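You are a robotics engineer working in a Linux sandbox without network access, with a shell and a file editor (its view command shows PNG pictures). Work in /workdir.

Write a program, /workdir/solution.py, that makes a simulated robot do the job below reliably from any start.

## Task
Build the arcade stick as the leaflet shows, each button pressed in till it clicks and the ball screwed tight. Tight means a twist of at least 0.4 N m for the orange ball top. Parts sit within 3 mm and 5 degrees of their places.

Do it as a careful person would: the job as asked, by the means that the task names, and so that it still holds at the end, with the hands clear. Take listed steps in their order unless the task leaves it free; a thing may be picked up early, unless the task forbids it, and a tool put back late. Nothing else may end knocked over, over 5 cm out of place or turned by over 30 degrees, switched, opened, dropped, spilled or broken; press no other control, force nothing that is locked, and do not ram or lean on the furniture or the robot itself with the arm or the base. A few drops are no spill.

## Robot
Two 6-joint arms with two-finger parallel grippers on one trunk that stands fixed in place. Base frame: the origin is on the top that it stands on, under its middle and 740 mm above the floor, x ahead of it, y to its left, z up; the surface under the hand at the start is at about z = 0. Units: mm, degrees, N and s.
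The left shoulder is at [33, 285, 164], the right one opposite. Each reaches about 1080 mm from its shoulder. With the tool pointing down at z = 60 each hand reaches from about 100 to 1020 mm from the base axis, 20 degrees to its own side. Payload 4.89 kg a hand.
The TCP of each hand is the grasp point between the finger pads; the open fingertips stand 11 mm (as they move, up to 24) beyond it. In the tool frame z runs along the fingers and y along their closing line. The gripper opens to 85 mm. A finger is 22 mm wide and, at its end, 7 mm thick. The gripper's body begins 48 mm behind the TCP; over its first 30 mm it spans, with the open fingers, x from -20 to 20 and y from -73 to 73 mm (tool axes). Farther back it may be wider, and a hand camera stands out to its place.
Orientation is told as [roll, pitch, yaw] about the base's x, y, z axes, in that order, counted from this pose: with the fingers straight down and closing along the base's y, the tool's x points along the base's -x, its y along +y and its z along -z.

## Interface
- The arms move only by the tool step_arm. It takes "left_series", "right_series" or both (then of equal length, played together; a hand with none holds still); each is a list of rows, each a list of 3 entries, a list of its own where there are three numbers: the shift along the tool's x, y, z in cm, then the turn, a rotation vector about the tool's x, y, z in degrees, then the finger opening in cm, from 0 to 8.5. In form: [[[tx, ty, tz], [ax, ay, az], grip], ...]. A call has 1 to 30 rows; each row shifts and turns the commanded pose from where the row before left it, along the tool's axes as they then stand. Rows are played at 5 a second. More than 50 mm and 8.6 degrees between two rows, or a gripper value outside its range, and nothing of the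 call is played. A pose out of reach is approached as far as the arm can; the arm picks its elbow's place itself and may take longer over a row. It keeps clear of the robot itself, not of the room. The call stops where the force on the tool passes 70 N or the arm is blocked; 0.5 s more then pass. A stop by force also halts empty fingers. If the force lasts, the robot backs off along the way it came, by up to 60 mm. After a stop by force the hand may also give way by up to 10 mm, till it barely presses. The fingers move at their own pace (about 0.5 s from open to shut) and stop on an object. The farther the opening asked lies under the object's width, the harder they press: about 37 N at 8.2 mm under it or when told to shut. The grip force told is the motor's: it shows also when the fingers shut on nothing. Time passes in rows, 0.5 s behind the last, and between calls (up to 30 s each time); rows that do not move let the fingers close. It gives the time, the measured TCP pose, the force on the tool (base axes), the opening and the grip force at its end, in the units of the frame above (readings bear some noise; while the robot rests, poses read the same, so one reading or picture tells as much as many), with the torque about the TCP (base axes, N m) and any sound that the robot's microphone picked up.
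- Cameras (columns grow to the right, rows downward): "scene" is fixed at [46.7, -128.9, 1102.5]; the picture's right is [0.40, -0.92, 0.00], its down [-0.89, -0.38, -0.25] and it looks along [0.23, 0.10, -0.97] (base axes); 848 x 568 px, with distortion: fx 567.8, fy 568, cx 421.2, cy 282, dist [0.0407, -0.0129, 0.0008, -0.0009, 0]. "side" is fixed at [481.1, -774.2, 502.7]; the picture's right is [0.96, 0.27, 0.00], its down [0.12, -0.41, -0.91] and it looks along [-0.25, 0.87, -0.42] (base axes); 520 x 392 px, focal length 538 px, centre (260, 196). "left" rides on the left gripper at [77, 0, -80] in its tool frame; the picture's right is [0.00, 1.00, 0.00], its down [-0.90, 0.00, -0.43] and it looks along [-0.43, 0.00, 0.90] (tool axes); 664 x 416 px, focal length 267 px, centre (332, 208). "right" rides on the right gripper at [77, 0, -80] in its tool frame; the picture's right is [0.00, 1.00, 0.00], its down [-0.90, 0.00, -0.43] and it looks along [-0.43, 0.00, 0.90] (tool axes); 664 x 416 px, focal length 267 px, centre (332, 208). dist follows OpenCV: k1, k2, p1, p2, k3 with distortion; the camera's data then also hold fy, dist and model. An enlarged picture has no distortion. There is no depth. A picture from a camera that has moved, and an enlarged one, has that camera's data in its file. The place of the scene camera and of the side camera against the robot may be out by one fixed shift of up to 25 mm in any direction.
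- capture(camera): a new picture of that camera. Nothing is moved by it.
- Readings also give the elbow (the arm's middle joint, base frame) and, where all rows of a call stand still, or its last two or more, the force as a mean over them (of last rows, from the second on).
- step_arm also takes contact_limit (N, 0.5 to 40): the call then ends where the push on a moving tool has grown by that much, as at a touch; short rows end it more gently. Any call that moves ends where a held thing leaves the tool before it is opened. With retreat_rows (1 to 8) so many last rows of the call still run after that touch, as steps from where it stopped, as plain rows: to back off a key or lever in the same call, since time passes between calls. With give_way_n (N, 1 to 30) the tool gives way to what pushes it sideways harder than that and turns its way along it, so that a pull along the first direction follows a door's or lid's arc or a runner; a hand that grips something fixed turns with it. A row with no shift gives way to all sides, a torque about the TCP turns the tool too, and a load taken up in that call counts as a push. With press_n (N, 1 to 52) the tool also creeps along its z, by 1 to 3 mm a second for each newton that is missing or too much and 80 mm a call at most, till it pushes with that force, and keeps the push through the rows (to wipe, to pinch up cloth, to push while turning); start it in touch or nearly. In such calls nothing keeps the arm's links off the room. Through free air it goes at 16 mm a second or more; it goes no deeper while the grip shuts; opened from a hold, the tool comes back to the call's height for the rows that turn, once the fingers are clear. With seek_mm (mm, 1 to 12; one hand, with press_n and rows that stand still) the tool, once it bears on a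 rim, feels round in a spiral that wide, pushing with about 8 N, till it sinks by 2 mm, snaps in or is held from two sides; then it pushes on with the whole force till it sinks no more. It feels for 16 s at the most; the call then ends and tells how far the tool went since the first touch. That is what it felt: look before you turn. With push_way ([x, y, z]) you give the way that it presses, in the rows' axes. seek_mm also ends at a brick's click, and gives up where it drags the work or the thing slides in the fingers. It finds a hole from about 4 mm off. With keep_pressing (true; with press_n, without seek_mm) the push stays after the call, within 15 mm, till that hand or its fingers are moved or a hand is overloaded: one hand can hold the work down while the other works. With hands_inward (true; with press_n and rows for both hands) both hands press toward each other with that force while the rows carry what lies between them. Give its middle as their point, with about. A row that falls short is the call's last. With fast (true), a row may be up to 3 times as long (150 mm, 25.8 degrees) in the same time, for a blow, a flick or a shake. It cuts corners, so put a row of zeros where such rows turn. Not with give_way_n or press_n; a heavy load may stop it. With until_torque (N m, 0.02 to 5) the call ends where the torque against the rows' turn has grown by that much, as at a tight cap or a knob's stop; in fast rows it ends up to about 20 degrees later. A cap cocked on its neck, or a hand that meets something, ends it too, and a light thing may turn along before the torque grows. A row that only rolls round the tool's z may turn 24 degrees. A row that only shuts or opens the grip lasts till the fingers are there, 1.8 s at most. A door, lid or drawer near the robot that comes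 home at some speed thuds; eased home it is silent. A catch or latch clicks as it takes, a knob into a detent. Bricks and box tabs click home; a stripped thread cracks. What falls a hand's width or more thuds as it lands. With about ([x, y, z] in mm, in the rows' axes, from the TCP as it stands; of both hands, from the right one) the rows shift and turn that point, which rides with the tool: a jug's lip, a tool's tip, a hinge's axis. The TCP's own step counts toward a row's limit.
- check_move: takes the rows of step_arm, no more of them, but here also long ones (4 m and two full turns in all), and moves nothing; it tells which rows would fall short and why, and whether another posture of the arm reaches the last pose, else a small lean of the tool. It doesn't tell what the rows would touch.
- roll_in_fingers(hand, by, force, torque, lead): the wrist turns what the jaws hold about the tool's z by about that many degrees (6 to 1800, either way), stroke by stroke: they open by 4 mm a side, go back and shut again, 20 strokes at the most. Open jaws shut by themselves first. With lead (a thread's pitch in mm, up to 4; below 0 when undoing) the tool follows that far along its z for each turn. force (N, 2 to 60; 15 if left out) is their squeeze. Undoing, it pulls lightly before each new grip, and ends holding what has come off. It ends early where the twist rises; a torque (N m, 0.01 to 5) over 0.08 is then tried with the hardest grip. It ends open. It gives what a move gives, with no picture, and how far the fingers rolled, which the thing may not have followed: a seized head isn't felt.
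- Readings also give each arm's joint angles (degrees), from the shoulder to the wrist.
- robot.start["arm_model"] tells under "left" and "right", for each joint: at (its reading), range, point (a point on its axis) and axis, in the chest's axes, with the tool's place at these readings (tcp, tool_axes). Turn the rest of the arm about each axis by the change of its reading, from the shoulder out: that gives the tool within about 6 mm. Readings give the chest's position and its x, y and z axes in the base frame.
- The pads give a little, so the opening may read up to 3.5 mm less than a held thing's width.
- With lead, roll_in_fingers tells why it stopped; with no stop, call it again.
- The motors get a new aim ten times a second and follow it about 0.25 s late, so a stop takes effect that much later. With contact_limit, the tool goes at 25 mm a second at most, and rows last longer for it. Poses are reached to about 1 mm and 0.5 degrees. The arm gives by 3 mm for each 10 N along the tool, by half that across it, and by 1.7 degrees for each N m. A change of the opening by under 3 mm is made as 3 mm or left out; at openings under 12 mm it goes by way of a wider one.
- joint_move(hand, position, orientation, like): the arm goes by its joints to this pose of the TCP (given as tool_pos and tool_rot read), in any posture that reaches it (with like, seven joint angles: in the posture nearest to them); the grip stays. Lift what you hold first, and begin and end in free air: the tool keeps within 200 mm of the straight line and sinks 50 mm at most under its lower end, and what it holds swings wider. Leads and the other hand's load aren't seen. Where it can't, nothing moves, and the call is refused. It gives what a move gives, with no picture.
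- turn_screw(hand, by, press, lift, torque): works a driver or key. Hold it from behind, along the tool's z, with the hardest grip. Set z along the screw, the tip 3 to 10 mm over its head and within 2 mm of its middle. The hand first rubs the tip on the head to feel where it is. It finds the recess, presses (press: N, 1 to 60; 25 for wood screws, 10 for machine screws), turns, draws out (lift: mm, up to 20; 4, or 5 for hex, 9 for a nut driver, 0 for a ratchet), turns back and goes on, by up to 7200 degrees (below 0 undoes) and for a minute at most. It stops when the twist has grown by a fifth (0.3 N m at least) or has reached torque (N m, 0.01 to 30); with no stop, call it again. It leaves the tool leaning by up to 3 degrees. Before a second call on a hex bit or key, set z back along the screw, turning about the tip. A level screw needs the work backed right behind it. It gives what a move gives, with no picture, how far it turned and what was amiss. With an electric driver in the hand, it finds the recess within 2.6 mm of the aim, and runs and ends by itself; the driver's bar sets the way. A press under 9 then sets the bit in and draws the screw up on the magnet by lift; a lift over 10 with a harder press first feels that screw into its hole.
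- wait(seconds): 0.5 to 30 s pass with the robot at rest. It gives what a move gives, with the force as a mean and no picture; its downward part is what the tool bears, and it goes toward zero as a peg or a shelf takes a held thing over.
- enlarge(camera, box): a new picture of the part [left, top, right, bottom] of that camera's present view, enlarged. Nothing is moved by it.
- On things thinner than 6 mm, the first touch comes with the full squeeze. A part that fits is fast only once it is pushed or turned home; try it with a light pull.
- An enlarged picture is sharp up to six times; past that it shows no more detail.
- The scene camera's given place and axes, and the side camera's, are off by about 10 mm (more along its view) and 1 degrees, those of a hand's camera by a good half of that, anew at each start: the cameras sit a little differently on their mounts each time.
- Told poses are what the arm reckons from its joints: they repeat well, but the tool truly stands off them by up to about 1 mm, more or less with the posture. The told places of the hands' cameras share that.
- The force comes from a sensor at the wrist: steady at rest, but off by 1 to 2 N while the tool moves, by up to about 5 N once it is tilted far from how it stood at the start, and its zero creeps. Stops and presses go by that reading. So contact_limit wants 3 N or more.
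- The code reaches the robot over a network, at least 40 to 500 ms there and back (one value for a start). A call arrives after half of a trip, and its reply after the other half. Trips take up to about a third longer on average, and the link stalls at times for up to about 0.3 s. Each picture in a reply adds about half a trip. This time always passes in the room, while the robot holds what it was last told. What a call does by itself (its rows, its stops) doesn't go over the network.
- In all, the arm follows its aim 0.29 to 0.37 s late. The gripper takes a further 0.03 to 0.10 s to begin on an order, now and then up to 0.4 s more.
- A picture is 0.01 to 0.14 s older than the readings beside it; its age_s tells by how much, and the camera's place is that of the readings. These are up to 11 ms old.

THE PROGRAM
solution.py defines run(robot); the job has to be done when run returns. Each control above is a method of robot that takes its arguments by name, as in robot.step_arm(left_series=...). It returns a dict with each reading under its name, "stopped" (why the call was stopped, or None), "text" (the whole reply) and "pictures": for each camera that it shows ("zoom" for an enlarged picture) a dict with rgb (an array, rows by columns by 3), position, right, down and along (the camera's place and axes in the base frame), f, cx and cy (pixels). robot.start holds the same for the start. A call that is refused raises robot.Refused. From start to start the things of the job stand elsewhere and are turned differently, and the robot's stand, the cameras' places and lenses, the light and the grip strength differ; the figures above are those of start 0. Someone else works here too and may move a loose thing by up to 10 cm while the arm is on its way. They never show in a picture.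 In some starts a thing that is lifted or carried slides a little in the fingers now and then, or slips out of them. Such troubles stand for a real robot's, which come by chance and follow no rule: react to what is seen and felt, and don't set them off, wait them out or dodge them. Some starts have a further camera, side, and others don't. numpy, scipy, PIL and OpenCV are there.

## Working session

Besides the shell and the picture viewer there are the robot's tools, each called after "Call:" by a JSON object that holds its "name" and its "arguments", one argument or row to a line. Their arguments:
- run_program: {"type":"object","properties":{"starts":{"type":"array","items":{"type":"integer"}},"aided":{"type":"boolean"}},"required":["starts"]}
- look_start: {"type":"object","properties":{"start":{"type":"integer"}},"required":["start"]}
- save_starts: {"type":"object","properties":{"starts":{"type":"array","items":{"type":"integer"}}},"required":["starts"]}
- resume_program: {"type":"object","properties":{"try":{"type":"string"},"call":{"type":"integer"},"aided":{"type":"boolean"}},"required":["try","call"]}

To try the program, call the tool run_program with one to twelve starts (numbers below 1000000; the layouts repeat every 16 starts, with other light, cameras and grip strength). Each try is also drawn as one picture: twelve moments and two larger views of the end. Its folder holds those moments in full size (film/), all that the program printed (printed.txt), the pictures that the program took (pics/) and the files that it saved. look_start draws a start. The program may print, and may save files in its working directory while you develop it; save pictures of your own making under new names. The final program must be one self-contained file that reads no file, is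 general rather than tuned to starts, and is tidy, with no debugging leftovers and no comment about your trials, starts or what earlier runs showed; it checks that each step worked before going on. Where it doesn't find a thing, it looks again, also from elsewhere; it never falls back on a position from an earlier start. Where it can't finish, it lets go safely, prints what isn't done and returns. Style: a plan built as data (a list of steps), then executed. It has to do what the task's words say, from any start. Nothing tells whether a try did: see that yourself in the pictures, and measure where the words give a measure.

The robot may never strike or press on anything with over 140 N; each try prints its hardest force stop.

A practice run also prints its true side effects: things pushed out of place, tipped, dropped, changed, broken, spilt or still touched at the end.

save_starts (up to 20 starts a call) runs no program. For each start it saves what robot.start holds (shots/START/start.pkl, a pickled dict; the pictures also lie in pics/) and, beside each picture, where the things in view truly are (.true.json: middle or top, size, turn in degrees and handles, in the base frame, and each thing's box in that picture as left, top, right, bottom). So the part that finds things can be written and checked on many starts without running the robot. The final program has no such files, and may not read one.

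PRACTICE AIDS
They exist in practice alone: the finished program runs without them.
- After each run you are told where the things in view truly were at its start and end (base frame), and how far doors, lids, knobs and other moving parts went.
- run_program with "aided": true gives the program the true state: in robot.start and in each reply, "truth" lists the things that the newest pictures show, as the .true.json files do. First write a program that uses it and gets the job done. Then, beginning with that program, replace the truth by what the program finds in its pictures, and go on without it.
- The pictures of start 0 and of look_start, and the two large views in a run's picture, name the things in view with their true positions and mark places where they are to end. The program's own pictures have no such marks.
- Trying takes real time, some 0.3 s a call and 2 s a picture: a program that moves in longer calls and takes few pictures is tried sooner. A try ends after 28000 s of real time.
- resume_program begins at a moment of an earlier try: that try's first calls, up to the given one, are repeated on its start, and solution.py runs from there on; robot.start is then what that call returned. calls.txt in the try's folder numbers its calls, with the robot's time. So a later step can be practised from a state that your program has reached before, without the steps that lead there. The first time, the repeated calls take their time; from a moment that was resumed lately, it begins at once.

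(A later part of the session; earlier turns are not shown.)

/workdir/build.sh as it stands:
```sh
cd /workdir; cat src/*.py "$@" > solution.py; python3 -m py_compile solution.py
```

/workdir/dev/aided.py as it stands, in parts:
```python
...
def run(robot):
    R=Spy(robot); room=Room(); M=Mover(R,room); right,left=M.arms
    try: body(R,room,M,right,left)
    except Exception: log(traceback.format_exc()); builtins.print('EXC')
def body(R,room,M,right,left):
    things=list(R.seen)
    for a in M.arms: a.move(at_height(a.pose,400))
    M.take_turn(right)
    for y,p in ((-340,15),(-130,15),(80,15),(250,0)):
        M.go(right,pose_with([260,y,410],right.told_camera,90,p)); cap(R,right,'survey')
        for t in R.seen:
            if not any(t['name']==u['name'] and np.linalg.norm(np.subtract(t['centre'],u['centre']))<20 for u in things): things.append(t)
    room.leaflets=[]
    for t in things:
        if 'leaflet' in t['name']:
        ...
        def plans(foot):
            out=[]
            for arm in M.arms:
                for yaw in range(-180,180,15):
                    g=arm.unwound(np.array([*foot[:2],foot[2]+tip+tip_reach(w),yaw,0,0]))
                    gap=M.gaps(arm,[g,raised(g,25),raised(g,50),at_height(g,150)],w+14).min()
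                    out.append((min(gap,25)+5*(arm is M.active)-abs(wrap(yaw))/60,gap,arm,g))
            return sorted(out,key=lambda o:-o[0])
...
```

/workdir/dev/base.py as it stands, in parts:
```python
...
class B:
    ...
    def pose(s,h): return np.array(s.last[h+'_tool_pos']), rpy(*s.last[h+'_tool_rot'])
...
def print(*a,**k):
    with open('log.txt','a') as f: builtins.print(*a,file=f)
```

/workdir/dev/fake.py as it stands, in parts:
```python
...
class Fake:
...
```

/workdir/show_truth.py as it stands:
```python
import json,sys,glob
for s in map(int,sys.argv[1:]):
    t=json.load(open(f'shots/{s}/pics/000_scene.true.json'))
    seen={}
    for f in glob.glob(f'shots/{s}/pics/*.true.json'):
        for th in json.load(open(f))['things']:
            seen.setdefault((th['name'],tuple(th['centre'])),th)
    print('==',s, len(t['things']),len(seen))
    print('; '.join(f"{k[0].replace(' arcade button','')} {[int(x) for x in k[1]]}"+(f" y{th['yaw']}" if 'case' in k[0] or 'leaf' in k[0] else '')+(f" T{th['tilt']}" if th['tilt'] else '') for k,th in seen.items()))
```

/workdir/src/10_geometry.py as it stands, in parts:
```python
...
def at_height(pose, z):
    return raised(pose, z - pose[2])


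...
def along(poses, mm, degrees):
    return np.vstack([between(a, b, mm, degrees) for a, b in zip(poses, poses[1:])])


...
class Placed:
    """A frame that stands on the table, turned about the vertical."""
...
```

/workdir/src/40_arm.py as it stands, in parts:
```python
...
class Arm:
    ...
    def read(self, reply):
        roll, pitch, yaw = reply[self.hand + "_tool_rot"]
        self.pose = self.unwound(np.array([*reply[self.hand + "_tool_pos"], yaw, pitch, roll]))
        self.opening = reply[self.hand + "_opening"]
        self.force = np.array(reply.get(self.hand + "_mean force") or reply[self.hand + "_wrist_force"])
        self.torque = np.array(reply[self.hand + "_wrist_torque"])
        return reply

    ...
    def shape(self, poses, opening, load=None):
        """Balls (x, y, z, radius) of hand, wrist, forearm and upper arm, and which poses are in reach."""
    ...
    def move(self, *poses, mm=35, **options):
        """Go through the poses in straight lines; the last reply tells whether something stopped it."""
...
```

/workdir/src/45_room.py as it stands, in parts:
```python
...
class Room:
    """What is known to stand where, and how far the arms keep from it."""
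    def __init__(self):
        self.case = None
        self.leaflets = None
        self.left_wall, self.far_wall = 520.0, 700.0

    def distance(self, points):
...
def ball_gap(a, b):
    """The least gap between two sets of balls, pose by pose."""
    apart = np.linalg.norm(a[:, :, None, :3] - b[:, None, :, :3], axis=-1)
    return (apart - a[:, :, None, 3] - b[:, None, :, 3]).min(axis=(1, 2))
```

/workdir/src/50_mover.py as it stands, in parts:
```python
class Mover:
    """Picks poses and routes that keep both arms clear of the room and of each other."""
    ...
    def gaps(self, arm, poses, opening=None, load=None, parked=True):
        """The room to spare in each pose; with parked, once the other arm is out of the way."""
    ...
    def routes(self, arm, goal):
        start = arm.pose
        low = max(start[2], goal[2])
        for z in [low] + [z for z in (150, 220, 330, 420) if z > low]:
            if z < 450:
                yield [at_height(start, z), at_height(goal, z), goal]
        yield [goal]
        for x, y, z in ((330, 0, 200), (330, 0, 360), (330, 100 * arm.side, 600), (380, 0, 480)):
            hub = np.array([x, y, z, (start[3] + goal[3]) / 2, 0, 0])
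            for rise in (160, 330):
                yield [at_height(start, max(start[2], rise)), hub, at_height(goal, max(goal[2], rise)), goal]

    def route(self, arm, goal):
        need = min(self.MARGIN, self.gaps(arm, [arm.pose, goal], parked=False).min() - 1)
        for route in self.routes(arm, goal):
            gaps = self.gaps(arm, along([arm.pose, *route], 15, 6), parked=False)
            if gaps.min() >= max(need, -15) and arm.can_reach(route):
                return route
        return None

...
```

```bash
cd /workdir && python3 show_truth.py 2 3 5 6 8 9 10 13 15 | cut -c1-420; python3 - <<'EOF'
import pickle
for n in list(range(16))+[16,25,26,41,42,57,1009,500017]:
    s=pickle.load(open(f'/workdir/shots/{n}/start.pkl','rb'))
    print(n,s['left_tool_pos'],s['left_tool_rot'],s['left_elbow'],s['right_tool_pos'],s['right_tool_rot'], s['chest position'], [round(v) for v in s['arm_model']['left']['point'][0]])
EOF
```

```text
== 2 16 16
lever sleeve [429, 69, 15]; dust washer [304, 214, 23]; small white button [167, 201, 15]; orange ball top [373, 285, 17]; red [323, -272, 15]; red [398, -248, 15]; yellow [146, -159, 15]; yellow [425, 2, 15]; blue [101, -35, 15]; blue [141, 47, 15]; arcade stick leaflet [583, 111, 133] y-93.0; keypad leaflet [604, -610, 133] y-90.0; switch plate [413, -610, 17]; brass nut [375, -445, 6]; arcade stick case [300, -15,
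== 3 16 16
lever sleeve [441, 184, 15]; dust washer [253, 250, 23]; small white button [332, 343, 15]; orange ball top [433, 52, 17]; red [164, 34, 15]; red [420, -22, 15]; yellow [418, -180, 15]; yellow [338, -290, 15]; blue [150, -261, 15]; blue [166, -81, 15]; arcade stick leaflet [579, 44, 133] y-91.0; arcade stick case [300, -15, 46] y-90.0; brass nut [375, -390, 6]; peg board [253, 250, 13]; key switch [292, -365, 13]; br
== 5 16 16
lever sleeve [433, 277, 15]; dust washer [240, 210, 23]; small white button [272, 328, 15]; orange ball top [172, 299, 17]; red [229, -307, 15]; red [315, -283, 15]; yellow [139, -82, 15]; yellow [453, -70, 15]; blue [101, -262, 15]; blue [445, -161, 15]; arcade stick leaflet [593, 72, 133] y-90.0; arcade stick case [300, -15, 46] y-90.0; brass nut [375, -390, 6]; peg board [240, 210, 13]; key switch [292, -365, 13];
== 6 16 16
lever sleeve [102, 38, 15]; dust washer [175, 210, 23]; small white button [75, -140, 15]; orange ball top [314, 298, 17]; red [194, -304, 15]; red [370, -291, 15]; yellow [388, -106, 15]; yellow [414, 0, 15]; blue [398, -177, 15]; blue [261, -226, 15]; keypad leaflet [554, -610, 133] y-90.0; switch plate [363, -610, 17]; arcade stick leaflet [563, -23, 133] y-89.0; brass nut [325, -445, 6]; board rest [325, -610, 7]
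== 8 16 16
lever sleeve [425, 146, 15]; dust washer [378, 260, 23]; small white button [470, 118, 15]; orange ball top [438, 63, 17]; red [122, -190, 15]; red [135, 13, 15]; yellow [263, -211, 15]; yellow [446, -7, 15]; blue [96, -64, 15]; blue [215, -290, 15]; arcade stick leaflet [606, -50, 133] y-89.0; peg board [378, 260, 13]; keypad leaflet [604, -610, 133] y-90.0; arcade stick case [300, -15, 46] y-90.0; brass nut [375, -
== 9 16 16
lever sleeve [176, 192, 15]; dust washer [302, 264, 23]; small white button [375, 158, 15]; orange ball top [448, 238, 17] T85; red [165, -176, 15]; red [440, 103, 15]; yellow [251, -219, 15]; yellow [98, -250, 15]; blue [332, -208, 15]; blue [90, -29, 15]; arcade stick leaflet [576, -8, 133] y-90.0; keypad leaflet [604, -610, 133] y-90.0; brass nut [375, -390, 6]; brass nut [375, -445, 6]; arcade stick case [300, -1
== 10 16 16
lever sleeve [151, 94, 15]; dust washer [310, 235, 23]; small white button [308, 335, 15]; orange ball top [200, 162, 17]; red [293, -285, 15]; red [159, -15, 15]; yellow [98, -238, 15]; yellow [544, -227, 15]; blue [281, -200, 15]; blue [362, -262, 15]; arcade stick leaflet [522, 43, 133] y-89.0; keypad leaflet [604, -610, 133] y-90.0; arcade stick case [300, -15, 46] y-90.0; brass nut [375, -390, 6]; brass nut [375
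== 13 16 16
lever sleeve [129, 170, 15]; dust washer [249, 250, 23]; small white button [414, 192, 15]; orange ball top [372, 259, 17]; red [402, -183, 15]; red [422, 39, 15]; yellow [232, -168, 15]; yellow [93, -155, 15]; blue [418, -40, 15]; blue [88, -19, 15]; keypad leaflet [554, -560, 133] y-90.0; arcade stick leaflet [570, 17, 133] y-90.0; brass nut [325, -340, 6]; brass nut [325, -395, 6]; key switch [242, -315, 13]; key 
== 15 13 13
lever sleeve [98, 201, 15]; dust washer [309, 279, 23]; small white button [463, 148, 15]; orange ball top [160, 333, 17]; red [444, -41, 15]; red [294, -197, 15]; yellow [160, -87, 15]; yellow [364, -172, 15]; blue [78, 70, 15]; blue [149, -27, 15]; arcade stick leaflet [593, 97, 133] y-89.0; peg board [309, 279, 13]; arcade stick case [300, 35, 46] y-90.0
0 [568.2, 183.5, 278.0] [0.0, 0.0, 0.0] [114.9, 401.9, 585.1] [558.5, -316.1, 290.5] [-0.1, 0.0, 0.1] [0.2, 0.0, 164.0] [60, 420, 0]
1 [550.5, 109.0, 264.4] [0.0, 0.0, 0.0] [134.0, 386.9, 581.0] [527.4, -330.4, 260.3] [0.0, 0.1, 0.1] [-0.0, 0.0, 164.0] [60, 420, 0]
2 [551.2, 103.7, 321.5] [0.0, 0.0, 0.0] [130.1, 388.2, 581.9] [644.1, -476.7, 302.2] [0.0, 0.0, 0.0] [-0.2, 0.2, 164.0] [60, 420, 0]
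3 [545.5, 311.7, 313.6] [0.0, 0.0, 0.0] [49.2, 411.9, 589.1] [532.9, -174.8, 316.5] [0.0, 0.0, 0.0] [0.1, -0.1, 164.0] [60, 420, 0]
4 [526.4, 192.2, 325.8] [0.0, 0.1, 0.0] [69.1, 411.0, 589.1] [634.5, -349.5, 286.5] [0.0, 0.0, 0.0] [-0.1, -0.1, 164.0] [60, 420, 0]
5 [529.9, 184.4, 312.0] [0.0, 0.0, 0.0] [75.9, 408.9, 589.0] [521.9, -208.2, 358.5] [0.0, 0.0, -0.1] [0.1, 0.1, 164.1] [60, 420, 0]
6 [383.7, -60.5, 355.8] [0.0, 0.0, 0.0] [108.1, 365.8, 582.8] [540.2, -516.7, 265.6] [-0.1, -0.1, -0.1] [0.2, -0.0, 164.0] [60, 420, 0]
7 [600.1, 167.3, 268.5] [0.0, 0.0, 0.0] [151.1, 393.0, 577.9] [571.6, -320.3, 297.6] [0.0, 0.1, 0.0] [-0.1, -0.1, 164.1] [60, 420, 0]
8 [541.1, 148.7, 273.1] [0.0, 0.0, 0.1] [105.9, 400.2, 585.8] [564.4, -391.2, 342.9] [-0.1, 0.0, 0.1] [0.2, 0.2, 164.1] [60, 420, 0]
9 [544.6, 134.7, 329.2] [0.0, 0.0, 0.0] [110.0, 398.0, 585.9] [603.2, -356.3, 303.9] [0.0, 0.0, 0.0] [0.2, -0.0, 164.2] [60, 420, 0]
10 [467.6, 82.0, 340.9] [0.0, 0.0, 0.0] [74.9, 404.9, 588.8] [637.6, -403.5, 295.3] [0.0, 0.0, 0.1] [0.0, -0.0, 164.0] [60, 420, 0]
11 [554.7, 81.3, 343.3] [0.0, 0.0, 0.0] [143.1, 379.9, 579.0] [617.3, -370.8, 272.5] [-0.1, 0.0, 0.1] [0.0, -0.1, 163.8] [60, 420, 0]
12 [599.5, 341.9, 342.2] [0.0, 0.0, 0.0] [97.1, 417.1, 587.1] [520.3, -208.0, 283.4] [0.0, 0.0, 0.2] [0.1, 0.0, 164.1] [60, 420, 0]
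13 [574.1, 311.0, 319.7] [0.0, 0.0, 0.0] [78.0, 414.1, 589.0] [552.8, -281.6, 308.0] [0.0, 0.0, 0.0] [0.1, -0.0, 164.0] [60, 420, 0]
14 [560.2, 31.6, 341.8] [0.0, 0.0, 0.1] [171.0, 359.0, 569.9] [522.4, -526.9, 271.9] [0.0, 0.0, 0.0] [-0.0, -0.0, 163.8] [60, 420, 0]
15 [463.6, 389.3, 357.9] [0.0, 0.1, -0.1] [-42.8, 384.8, 574.9] [552.1, -100.8, 331.2] [0.0, 0.0, 0.0] [-0.1, 0.0, 164.0] [60, 420, 0]
16 [528.1, 190.3, 292.8] [0.0, 0.0, 0.0] [74.0, 410.1, 589.1] [516.8, -218.9, 357.5] [-0.1, 0.0, 0.0] [-0.1, -0.0, 164.1] [60, 420, 0]
25 [561.3, 194.5, 340.5] [0.1, -0.1, 0.0] [98.8, 406.1, 587.2] [623.1, -473.3, 292.2] [0.1, 0.0, 0.0] [0.1, 0.1, 164.1] [60, 420, 0]
26 [544.0, 136.4, 323.1] [-0.1, 0.0, 0.1] [109.0, 397.8, 586.1] [622.6, -383.7, 343.8] [-0.1, 0.0, 0.1] [0.1, 0.0, 164.0] [60, 420, 0]
41 [467.5, 85.3, 356.1] [0.0, 0.0, 0.1] [72.8, 406.0, 589.1] [527.1, -309.4, 340.4] [0.0, 0.0, 0.0] [-0.0, -0.0, 163.9] [60, 420, 0]
42 [555.7, 72.7, 331.5] [0.0, 0.0, 0.0] [147.9, 375.9, 578.2] [534.6, -370.3, 289.6] [-0.2, -0.1, 0.1] [-0.0, 0.1, 163.9] [60, 420, 0]
57 [544.9, 134.5, 295.4] [0.0, 0.0, 0.1] [113.0, 397.0, 585.0] [489.5, -375.6, 268.9] [0.0, -0.1, 0.0] [-0.1, -0.0, 164.1] [60, 420, 0]
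1009 [546.6, 127.5, 342.7] [-0.1, 0.0, 0.2] [115.1, 396.1, 585.0] [529.6, -399.8, 349.1] [-0.1, 0.0, 0.1] [-0.0, 0.1, 163.8] [60, 420, 0]
500017 [543.5, 139.1, 354.1] [0.0, 0.0, 0.1] [107.1, 398.9, 585.9] [551.3, -301.9, 361.2] [0.0, 0.0, 0.1] [0.1, -0.0, 164.2] [60, 420, 0]
```

```bash
cd /workdir && cat > /tmp/dbg.py <<'EOF'
import sys
sys.argv=sys.argv[:1]
exec(open('/workdir/dev/fake.py').read())
def terms(self, arm, poses, opening=85,parked=False):
    hand, wrists, forearm, trunk, in_reach = arm.shape(np.atleast_2d(poses), opening, None)
    moving = np.concatenate([hand, wrists, forearm, trunk[:, 7:]], axis=1)
    other = self.other(arm)
    fixed = other.shape((other.park if parked else other.pose)[None], other.opening)
    d=(self.room.distance(moving[..., :3]) - moving[..., 3])
    i=np.unravel_index(d.argmin(),d.shape)
    print('room %.0f'%d.min(), moving[i],'other',[int(ball_gap(moving,f).min()) for f in fixed[:4]],'self',int(ball_gap(hand, forearm).min()), int(ball_gap(np.concatenate([hand, wrists[:, :1]], axis=1), trunk).min()),in_reach.all())
old=Mover.route
def route(self,arm,goal):
    r=old(self,arm,goal)
    if r is None and cnt[0]<2:
        cnt[0]+=1
        print('FAIL',arm.hand,arm.pose,goal)
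        for rt in list(self.routes(arm,goal))[:6]: terms(self,arm,along([arm.pose,*rt],15,6),arm.opening)
    return r
Mover.route=route
for n in (3,5,15):
    cnt=[0]; print(n); run(Fake(n))
EOF
python3 /tmp/dbg.py
```

```text
3
FAIL left [ 267. -109.  160.   -0.    0.    0.] [332. 343. 150.  -0.   0.   0.]
room 2 [-53.8 471.8 570.1  66. ] other [225, 402, 315, 241] self 72 95 True
room -9 [-64.2 482.9 565.5  66. ] other [171, 363, 286, 245] self 72 95 True
room -16 [-64.8 489.7 564.2  66. ] other [82, 258, 233, 245] self 72 95 True
room -10 [-54.9 484.2 568.1  66. ] other [43, 175, 189, 245] self 72 95 True
room 4 [-50.6 470.3 571.2  66. ] other [229, 406, 327, 253] self 72 95 True
room 10 [-48.2 464.3 572.6  66. ] other [225, 402, 315, 241] self 72 95 True
FAIL left [ 267. -109.  160.   -0.    0.    0.] [332. 343. 150.  15.   0.   0.]
room 2 [-53.8 471.8 570.1  66. ] other [225, 402, 315, 241] self 72 92 True
room -9 [-64.2 482.9 565.5  66. ] other [171, 363, 286, 245] self 72 92 True
room -16 [-64.8 489.7 564.2  66. ] other [82, 258, 233, 245] self 72 92 True
room -10 [-54.9 484.2 568.1  66. ] other [43, 175, 189, 245] self 72 92 True
room 4 [-50.6 470.3 571.2  66. ] other [229, 406, 327, 253] self 72 92 True
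room 10 [-48.2 464.3 572.6  66. ] other [225, 402, 315, 241] self 72 92 True
5
FAIL left [ 267. -109.  160.   -0.    0.    0.] [272. 328. 150. -15.   0.   0.]
room -18 [-78.6 492.2 559.3  66. ] other [233, 401, 315, 240] self 72 47 True
room -29 [-99.  502.8 549.4  66. ] other [177, 363, 286, 245] self 72 47 True
room -34 [-93.  508.  550.7  66. ] other [85, 258, 233, 244] self 72 47 True
room -27 [-81.  501.1 556.7  66. ] other [38, 175, 189, 244] self 72 47 True
room -17 [-91.5 490.6 554.8  66. ] other [235, 407, 326, 253] self 72 47 True
room -6 [-86.  480.1 558.7  66. ] other [232, 401, 315, 240] self 72 47 True
FAIL left [ 267. -109.  160.   -0.    0.    0.] [272. 328. 150. -30.   0.   0.]
room -18 [-78.6 492.2 559.3  66. ] other [233, 401, 315, 240] self 72 55 True
room -29 [-99.  502.8 549.4  66. ] other [177, 363, 286, 245] self 72 55 True
room -34 [-93.  508.  550.7  66. ] other [85, 258, 233, 244] self 72 55 True
room -27 [-81.  501.1 556.7  66. ] other [38, 175, 189, 244] self 72 55 True
room -17 [-91.5 490.6 554.8  66. ] other [235, 407, 326, 253] self 72 55 True
room -6 [-86.  480.1 558.7  66. ] other [232, 401, 315, 240] self 72 55 True
15
FAIL left [463.6 389.3 400.   -0.1   0.1   0. ] [119.9 120.  690.  -10.    0.    0. ]
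room -28 [-37.8 482.  572.9  66. ] other [314, 287, 384, 268] self 72 200 True
room -58 [354.1  82.9 212.3   4. ] other [89, 130, 233, 207] self 72 200 True
room -58 [354.1  82.9 212.3   4. ] other [89, 130, 233, 207] self 72 200 True
room -22 [338.1 481.7 642.2  60. ] other [103, 67, 189, 202] self 72 200 True
room -22 [338.1 481.7 642.2  60. ] other [103, 67, 189, 202] self 72 200 True
room -22 [338.1 481.7 642.2  60. ] other [197, 141, 271, 261] self 72 200 True
EXC
```

```bash
cd /workdir && cat >> /tmp/dbg.py <<'EOF'
F=Fake(3); room=Room(); M=Mover(F,room); right,left=M.arms
room.leaflets=[Placed(483,44,0)]; room.case=Placed(300,-15,0); room.left_wall=540
for yaw in (0,45,90):
  for z in (35,150):
    terms(M,right,np.array([332,343,z,yaw,0,0.]),41,True)
EOF
sed -i 's/for n in (3,5,15):/for n in ():/' /tmp/dbg.py; python3 /tmp/dbg.py; grep -n "STEP white" -A12 /tmp/fk/log.txt | cut -c1-150; python3 dev/fake.py 3 >/dev/null;  grep -n "STEP white" -A12 /tmp/fk/log.txt | cut -c1-150
```

```text
room 79 [ 94.1 -55.3 423.6  66. ] other [220, 410, 312, 102] self 72 358 True
room 82 [ 82.7 -76.2 451.9  66. ] other [207, 391, 237, 116] self 72 363 True
room 79 [ 94.1 -55.3 423.6  66. ] other [220, 410, 312, 142] self 72 358 True
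room 82 [ 82.7 -76.2 451.9  66. ] other [207, 391, 237, 149] self 72 363 True
room 79 [ 94.1 -55.3 423.6  66. ] other [220, 410, 312, 136] self 72 358 True
room 82 [ 82.7 -76.2 451.9  66. ] other [207, 391, 237, 144] self 72 363 True
163:STEP white
164-  230 l step 1 t 0.0 [np.float64(267.0), np.float64(-109.0), np.float64(160.0)] [np.float64(0.0), np.float64(0.0), np.float64(-2.4009603957487026e
165-  231 l step 1 t 0.0 [np.float64(267.0), np.float64(-109.0), np.float64(160.0)] [np.float64(0.0), np.float64(0.0), np.float64(-2.4009603957487026e
166-  232 l step 1 t 0.0 [np.float64(267.0), np.float64(-109.0), np.float64(160.0)] [np.float64(0.0), np.float64(0.0), np.float64(-2.4009603957487026e
167-  233 l step 1 t 0.0 [np.float64(267.0), np.float64(-109.0), np.float64(160.0)] [np.float64(0.0), np.float64(0.0), np.float64(-2.4009603957487026e
168-  234 l step 1 t 0.0 [np.float64(267.0), np.float64(-109.0), np.float64(160.0)] [np.float64(0.0), np.float64(0.0), np.float64(-2.4009603957487026e
169-  235 l step 1 t 0.0 [np.float64(267.0), np.float64(-109.0), np.float64(160.0)] [np.float64(0.0), np.float64(0.0), np.float64(-2.4009603957487026e
170-  236 l step 1 t 0.0 [np.float64(267.0), np.float64(-109.0), np.float64(160.0)] [np.float64(0.0), np.float64(0.0), np.float64(-2.4009603957487026e
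171-  237 l step 1 t 0.0 [np.float64(267.0), np.float64(-109.0), np.float64(160.0)] [np.float64(0.0), np.float64(0.0), np.float64(-2.4009603957487026e
172-  238 l step 1 t 0.0 [np.float64(267.0), np.float64(-109.0), np.float64(160.0)] [np.float64(0.0), np.float64(0.0), np.float64(-2.4009603957487026e
173-  239 l step 1 t 0.0 [np.float64(267.0), np.float64(-109.0), np.float64(160.0)] [np.float64(0.0), np.float64(0.0), np.float64(-2.4009603957487026e
174-  240 l step 1 t 0.0 [np.float64(267.0), np.float64(-109.0), np.float64(160.0)] [np.float64(0.0), np.float64(0.0), np.float64(-2.4009603957487026e
175-  241 l step 1 t 0.0 [np.float64(267.0), np.float64(-109.0), np.float64(160.0)] [np.float64(0.0), np.float64(0.0), np.float64(-2.4009603957487026e
--
389:STEP white
390-  224 l step 1 t 0.0 [np.float64(267.0), np.float64(-109.0), np.float64(160.0)] [np.float64(0.0), np.float64(0.0), np.float64(-1.6485020300432584e
391-  225 l step 1 t 0.0 [np.float64(267.0), np.float64(-109.0), np.float64(160.0)] [np.float64(0.0), np.float64(0.0), np.float64(-1.6485020300432584e
392-  226 l step 1 t 0.0 [np.float64(267.0), np.float64(-109.0), np.float64(160.0)] [np.float64(0.0), np.float64(0.0), np.float64(-1.6485020300432584e
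393-  227 l step 1 t 0.0 [np.float64(267.0), np.float64(-109.0), np.float64(160.0)] [np.float64(0.0), np.float64(0.0), np.float64(-1.6485020300432584e
394-  228 l step 1 t 0.0 [np.float64(267.0), np.float64(-109.0), np.float64(160.0)] [np.float64(0.0), np.float64(0.0), np.float64(-1.6485020300432584e
395-  229 l step 1 t 0.0 [np.float64(267.0), np.float64(-109.0), np.float64(160.0)] [np.float64(0.0), np.float64(0.0), np.float64(-1.6485020300432584e
396-  230 l step 1 t 0.0 [np.float64(267.0), np.float64(-109.0), np.float64(160.0)] [np.float64(0.0), np.float64(0.0), np.float64(-1.6485020300432584e
397-  231 l step 1 t 0.0 [np.float64(267.0), np.float64(-109.0), np.float64(160.0)] [np.float64(0.0), np.float64(0.0), np.float64(-1.6485020300432584e
398-  232 l step 1 t 0.0 [np.float64(267.0), np.float64(-109.0), np.float64(160.0)] [np.float64(0.0), np.float64(0.0), np.float64(-1.6485020300432584e
399-  233 l step 1 t 0.0 [np.float64(267.0), np.float64(-109.0), np.float64(160.0)] [np.float64(0.0), np.float64(0.0), np.float64(-1.6485020300432584e
400-  234 l step 1 t 0.0 [np.float64(267.0), np.float64(-109.0), np.float64(160.0)] [np.float64(0.0), np.float64(0.0), np.float64(-1.6485020300432584e
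401-  235 l step 1 t 0.0 [np.float64(267.0), np.float64(-109.0), np.float64(160.0)] [np.float64(0.0), np.float64(0.0), np.float64(-1.6485020300432584e
154:STEP white
155-  230 l step 1 t 0.0 [np.float64(267.0), np.float64(-109.0), np.float64(160.0)] [np.float64(0.0), np.float64(0.0), np.float64(-2.4009603957487026e
156-  231 l step 1 t 0.0 [np.float64(267.0), np.float64(-109.0), np.float64(160.0)] [np.float64(0.0), np.float64(0.0), np.float64(-2.4009603957487026e
157-  232 l step 1 t 0.0 [np.float64(267.0), np.float64(-109.0), np.float64(160.0)] [np.float64(0.0), np.float64(0.0), np.float64(-2.4009603957487026e
158-  233 l step 1 t 0.0 [np.float64(267.0), np.float64(-109.0), np.float64(160.0)] [np.float64(0.0), np.float64(0.0), np.float64(-2.4009603957487026e
159-  234 l step 1 t 0.0 [np.float64(267.0), np.float64(-109.0), np.float64(160.0)] [np.float64(0.0), np.float64(0.0), np.float64(-2.4009603957487026e
160-  235 l step 1 t 0.0 [np.float64(267.0), np.float64(-109.0), np.float64(160.0)] [np.float64(0.0), np.float64(0.0), np.float64(-2.4009603957487026e
161-  236 l step 1 t 0.0 [np.float64(267.0), np.float64(-109.0), np.float64(160.0)] [np.float64(0.0), np.float64(0.0), np.float64(-2.4009603957487026e
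162-  237 l step 1 t 0.0 [np.float64(267.0), np.float64(-109.0), np.float64(160.0)] [np.float64(0.0), np.float64(0.0), np.float64(-2.4009603957487026e
163-  238 l step 1 t 0.0 [np.float64(267.0), np.float64(-109.0), np.float64(160.0)] [np.float64(0.0), np.float64(0.0), np.float64(-2.4009603957487026e
164-  239 l step 1 t 0.0 [np.float64(267.0), np.float64(-109.0), np.float64(160.0)] [np.float64(0.0), np.float64(0.0), np.float64(-2.4009603957487026e
165-  240 l step 1 t 0.0 [np.float64(267.0), np.float64(-109.0), np.float64(160.0)] [np.float64(0.0), np.float64(0.0), np.float64(-2.4009603957487026e
166-  241 l step 1 t 0.0 [np.float64(267.0), np.float64(-109.0), np.float64(160.0)] [np.float64(0.0), np.float64(0.0), np.float64(-2.4009603957487026e
```

```bash
cd /workdir && python3 - <<'EOF'
s=open('src/50_mover.py').read()
a=s.index("        for x, y, z in ((330, 0, 200)"); b=s.index("    def route(self")
s=s[:a]+'''        first, last = (at_height(pose, max(pose[2], 160)) for pose in (start, goal))
        hubs = [np.array([x, y, z, (start[3] + goal[3]) / 2, 0, 0]) for x in (250, 350, 450, 550)
                for y in range(-300, 301, 100) for z in (170, 340, 480, 620)]
        for hub in sorted(hubs, key=lambda h: np.linalg.norm(h - first) + np.linalg.norm(h - last)):
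            yield [first, hub, last, goal]

'''+s[b:]
s=s.replace("""        need = min(self.MARGIN, self.gaps(arm, [arm.pose, goal], parked=False).min() - 1)
""","""        need = min(self.MARGIN, self.gaps(arm, [arm.pose, goal], parked=False).min() - 1)
        if need < -100:
            return None
""")
open('src/50_mover.py','w').write(s)
s=open('src/45_room.py').read()
s=s.replace("520.0, 700.0","535.0, 690.0")
open('src/45_room.py','w').write(s)
s=open('dev/aided.py').read()
s=s.replace("a.move(at_height(a.pose,400))","a.move(at_height(a.pose,max(a.pose[2],335)))")
s=s.replace("5*(arm is M.active)","3*(arm is M.active)+4*(arm is right)")
open('dev/aided.py','w').write(s)
EOF
./build.sh dev/hook.py dev/aided.py; python3 dev/fake.py $(seq 0 15) 16 25 26 41 42 57 1009 500017| tr -d "'," | cut -c1-250
```

```text
0 1 [r25 r25 r25 r25 r25 r25 r16 r24 r30 r12]
1 1 [r25 r24 r25 l25 r25 r25 r24 r22 r30 r19]
2 1 [r25 r25 r25 r25 r3 r25 r24 r24 r30 r19]
3 1 [r25 r21 r25 r25 l25 r25 r24 r24 r30 r19]
4 1 [r25 r25 r25 r25 r25 r25 r24 r24 r25 r19]
5 1 [l25 r25 r25 r25 l25 r25 r24 r24 r30 r19]
6 1 [l25 r25 r25 r25 r25 r25 r24 r5 r30 r19]
7 1 [r25 r25 r25 r25 r25 r25 r24 r24 r27 r19]
8 1 [r25 r25 r25 r25 r13 l25 r24 r24 r30 r19]
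9 1 [r25 r25 r25 l24 r25 r-3 r20 r24 r30]
10 1 [r25 r25 l25 r2 r25 r25 r24 r24 r30 r19]
11 1 [r25 r25 r25 r25 r25 r25 r24 r24 r30 r19]
12 1 [r24 r25 r25 r25 r25 r25 r24 r24 r30 l19]
13 1 [r25 r25 r25 r25 r25 r-4 r24 r22 r26 r19]
14 1 [r25 r25 l25 r25 r25 r25 r20 r24 r30 r19]
15 1 [r25 r25 r25 r25 r1 r25 r24 r24 r30 r16]
16 1 [r25 r25 r25 r25 r25 r25 r17 r24 r30 r11]
25 1 [r25 r25 r25 l24 r25 r-3 r20 r24 r30]
26 1 [r25 r25 l25 r2 r25 r25 r24 r24 r30 r19]
41 1 [r25 r25 r25 l24 r25 r-3 r20 r24 r30]
42 1 [r25 r25 l25 r2 r25 r25 r24 r24 r30 r19]
57 1 [r25 r25 r25 l24 r25 r-3 r20 r24 r30]
1009 1 [r25 r24 r25 l25 r25 r25 r24 r22 r30 r19]
500017 1 [r25 r24 r25 l25 r25 r25 r24 r22 r30 r19]
```

Call:
{"name": "run_program", "arguments": {
  "starts": [0,1,2,3],
  "aided": true
}}

```text
start 0: the program ran to its end; ended at 467 s after 336 calls; force stops 0; side effects: none; picture: runs/011_start0/film.png
truly, at the start (base frame, mm): lever sleeve middle [426.0, 174.0, 15.0], turned 111.0 degrees; dust washer middle [297.0, 354.0, 23.0], turned -88.0 degrees; small white button middle [96.0, 116.0, 15.0], turned -126.0 degrees; orange ball top middle [233.0, 444.0, 17.0], turned -169.0 degrees; red arcade button middle [258.0, -115.0, 15.0], turned -64.0 degrees; red arcade button middle [267.0, -196.0, 15.0], turned -107.0 degrees; yellow arcade button middle [381.0, -230.0, 15.0], turned 19.0 degrees; yellow arcade button middle [197.0, -85.0, 15.0], turned 170.0 degrees; blue arcade button middle [425.0, -114.0, 15.0], turned -49.0 degrees; blue arcade button middle [86.0, -138.0, 15.0], turned -104.0 degrees; arcade stick leaflet middle [592.0, 26.0, 133.0], turned -84.0 degrees; keypad leaflet middle [604.0, -510.0, 133.0], turned -90.0 degrees; brass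 nut middle [375.0, -290.0, 6.0], turned -90.0 degrees; brass nut middle [375.0, -345.0, 6.0], turned -90.0 degrees; switch plate middle [413.0, -510.0, 17.0], turned -90.0 degrees; arcade stick case middle [300.0, 85.0, 46.0], turned -90.0 degrees
truly, at the end (base frame, mm): lever sleeve middle [295.0, 167.0, 67.0], turned 110.0 degrees; dust washer middle [295.0, 167.0, 53.0], turned -66.0 degrees; small white button middle [351.0, 121.0, 45.0], turned -123.0 degrees; orange ball top middle [295.0, 167.0, 98.0], turned -172.0 degrees; red arcade button middle [213.0, -144.0, 15.0], turned -68.0 degrees; red arcade button middle [259.0, 73.0, 45.0], turned -99.0 degrees; yellow arcade button middle [310.0, 32.0, 45.0], turned 17.0 degrees; yellow arcade button middle [267.0, 32.0, 45.0], turned 123.0 degrees; blue arcade button middle [310.0, -9.0, 45.0], turned -51.0 degrees; blue arcade button middle [267.0, -9.0, 45.0], turned -101.0 degrees; arcade stick case middle [299.0, 85.0, 46.0], turned -90.0 degrees; peg board middle [297.0, 354.0, 13.0], turned -88.0 degrees; arcade stick leaflet middle [592.0, 26.0, 133.0], turned -84.0 degrees

start 1: the program ran to its end; ended at 646 s after 369 calls; force stops 0; side effects: none; picture: runs/011_start1/film.png
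truly, at the start (base frame, mm): lever sleeve middle [178.0, -98.0, 15.0], turned -130.0 degrees; dust washer middle [321.0, 263.0, 23.0], turned -83.0 degrees; small white button middle [363.0, 175.0, 15.0], turned 71.0 degrees; orange ball top middle [438.0, 77.0, 17.0], turned -98.0 degrees; red arcade button middle [157.0, 67.0, 15.0], turned -2.0 degrees; red arcade button middle [203.0, -190.0, 15.0], turned -99.0 degrees; yellow arcade button middle [391.0, -250.0, 15.0], turned -174.0 degrees; yellow arcade button middle [178.0, -342.0, 15.0], turned -36.0 degrees; blue arcade button middle [61.0, -171.0, 15.0], turned -75.0 degrees; blue arcade button middle [273.0, -212.0, 15.0], turned 29.0 degrees; arcade stick leaflet middle [591.0, -57.0, 133.0], turned -87.0 degrees; brass nut middle [375.0, -390.0, 6.0], turned -90.0 degrees; brass nut middle [375.0, -445.0, 6.0], turned -90.0 degrees; keypad leaflet middle [604.0, -610.0, 133.0], turned -90.0 degrees; key switch middle [292.0, -365.0, 13.0], turned -90.0 degrees; key switch middle [292.0, -405.0, 13.0], turned -90.0 degrees
truly, at the end (base frame, mm): lever sleeve middle [294.0, 67.0, 67.0], turned -116.0 degrees; dust washer middle [295.0, 67.0, 53.0], turned -67.0 degrees; small white button middle [351.0, 21.0, 45.0], turned 147.0 degrees; orange ball top middle [295.0, 67.0, 98.0], turned -141.0 degrees; red arcade button middle [302.0, -27.0, 45.0], turned 11.0 degrees; red arcade button middle [259.0, -27.0, 45.0], turned -145.0 degrees; yellow arcade button middle [311.0, -68.0, 45.0], turned -170.0 degrees; yellow arcade button middle [268.0, -68.0, 45.0], turned 79.0 degrees; blue arcade button middle [311.0, -109.0, 45.0], turned -79.0 degrees; blue arcade button middle [268.0, -109.0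, 45.0], turned 87.0 degrees; arcade stick case middle [299.0, -15.0, 46.0], turned -90.0 degrees; peg board middle [321.0, 263.0, 13.0], turned -83.0 degrees; arcade stick leaflet middle [591.0, -57.0, 133.0], turned -87.0 degrees

start 2: the program ran to its end; ended at 627 s after 359 calls; force stops 0; side effects: none; picture: runs/011_start2/film.png
truly, at the start (base frame, mm): lever sleeve middle [429.0, 69.0, 15.0], turned -94.0 degrees; dust washer middle [304.0, 214.0, 23.0], turned -90.0 degrees; small white button middle [167.0, 201.0, 15.0], turned 2.0 degrees; orange ball top middle [373.0, 285.0, 17.0], turned 143.0 degrees; red arcade button middle [323.0, -272.0, 15.0], turned 40.0 degrees; red arcade button middle [398.0, -248.0, 15.0], turned -109.0 degrees; yellow arcade button middle [146.0, -159.0, 15.0], turned -79.0 degrees; yellow arcade button middle [425.0, 2.0, 15.0], turned -112.0 degrees; blue arcade button middle [101.0, -35.0, 15.0], turned 179.0 degrees; blue arcade button middle [141.0, 47.0, 15.0], turned -142.0 degrees; arcade stick leaflet middle [583.0, 111.0, 133.0], turned -93.0 degrees; keypad leaflet middle [604.0, -610.0, 133.0], turned -90.0 degrees; switch plate middle [413.0, -610.0, 17.0], turned -90.0 degrees; brass nut middle [375.0, -445.0, 6.0], turned -90.0 degrees; arcade stick case middle [300.0, -15.0, 46.0], turned -90.0 degrees; brass nut middle [375.0, -390.0, 6.0], turned -90.0 degrees
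truly, at the end (base frame, mm): lever sleeve middle [295.0, 66.0, 67.0], turned -98.0 degrees; dust washer middle [294.0, 67.0, 53.0], turned -91.0 degrees; small white button middle [352.0, 20.0, 45.0], turned 2.0 degrees; orange ball top middle [295.0, 66.0, 98.0], turned 102.0 degrees; red arcade button middle [303.0, -28.0, 45.0], turned 39.0 degrees; red arcade button middle [260.0, -28.0, 45.0], turned -100.0 degrees; yellow arcade button middle [311.0, -69.0, 45.0], turned -78.0 degrees; yellow arcade button middle [268.0, -69.0, 45.0], turned -111.0 degrees; blue arcade button middle [311.0, -110.0, 45.0], turned 43.0 degrees; blue arcade button middle [268.0, -110.0, 45.0], turned -9.0 degrees; arcade stick case middle [300.0, -16.0, 46.0], turned -90.0 degrees; peg board middle [304.0, 214.0, 13.0], turned -90.0 degrees; arcade stick leaflet middle [583.0, 111.0, 133.0], turned -93.0 degrees

start 3: the program ran to its end; ended at 471 s after 367 calls; force stops 0; side effects: none; picture: runs/011_start3/film.png
truly, at the start (base frame, mm): lever sleeve middle [441.0, 184.0, 15.0], turned -16.0 degrees; dust washer middle [253.0, 250.0, 23.0], turned -89.0 degrees; small white button middle [332.0, 343.0, 15.0], turned -100.0 degrees; orange ball top middle [433.0, 52.0, 17.0], turned -131.0 degrees; red arcade button middle [164.0, 34.0, 15.0], turned -3.0 degrees; red arcade button middle [420.0, -22.0, 15.0], turned -85.0 degrees; yellow arcade button middle [418.0, -180.0, 15.0], turned 74.0 degrees; yellow arcade button middle [338.0, -290.0, 15.0], turned -94.0 degrees; blue arcade button middle [150.0, -261.0, 15.0], turned 42.0 degrees; blue arcade button middle [166.0, -81.0, 15.0], turned -35.0 degrees; arcade stick leaflet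 middle [579.0, 44.0, 133.0], turned -91.0 degrees; arcade stick case middle [300.0, -15.0, 46.0], turned -90.0 degrees; brass nut middle [375.0, -390.0, 6.0], turned -90.0 degrees; peg board middle [253.0, 250.0, 13.0], turned -89.0 degrees; key switch middle [292.0, -365.0, 13.0], turned -90.0 degrees; brass nut middle [375.0, -445.0, 6.0], turned -90.0 degrees
truly, at the end (base frame, mm): lever sleeve middle [295.0, 67.0, 67.0], turned -15.0 degrees; dust washer middle [295.0, 67.0, 53.0], turned -88.0 degrees; small white button middle [351.0, 21.0, 45.0], turned -101.0 degrees; orange ball top middle [295.0, 67.0, 98.0], turned -174.0 degrees; red arcade button middle [302.0, -27.0, 45.0], turned 165.0 degrees; red arcade button middle [259.0, -27.0, 45.0], turned -82.0 degrees; yellow arcade button middle [311.0, -68.0, 45.0], turned 80.0 degrees; yellow arcade button middle [268.0, -68.0, 45.0], turned -95.0 degrees; blue arcade button middle [311.0, -109.0, 45.0], turned 40.0 degrees; blue arcade button middle [268.0, -109.0, 45.0], turned -34.0 degrees; arcade stick case middle [299.0, -15.0, 46.0], turned -90.0 degrees; peg board middle [253.0, 250.0, 13.0], turned -89.0 degrees; arcade stick leaflet middle [579.0, 44.0, 133.0], turned -91.0 degrees
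```

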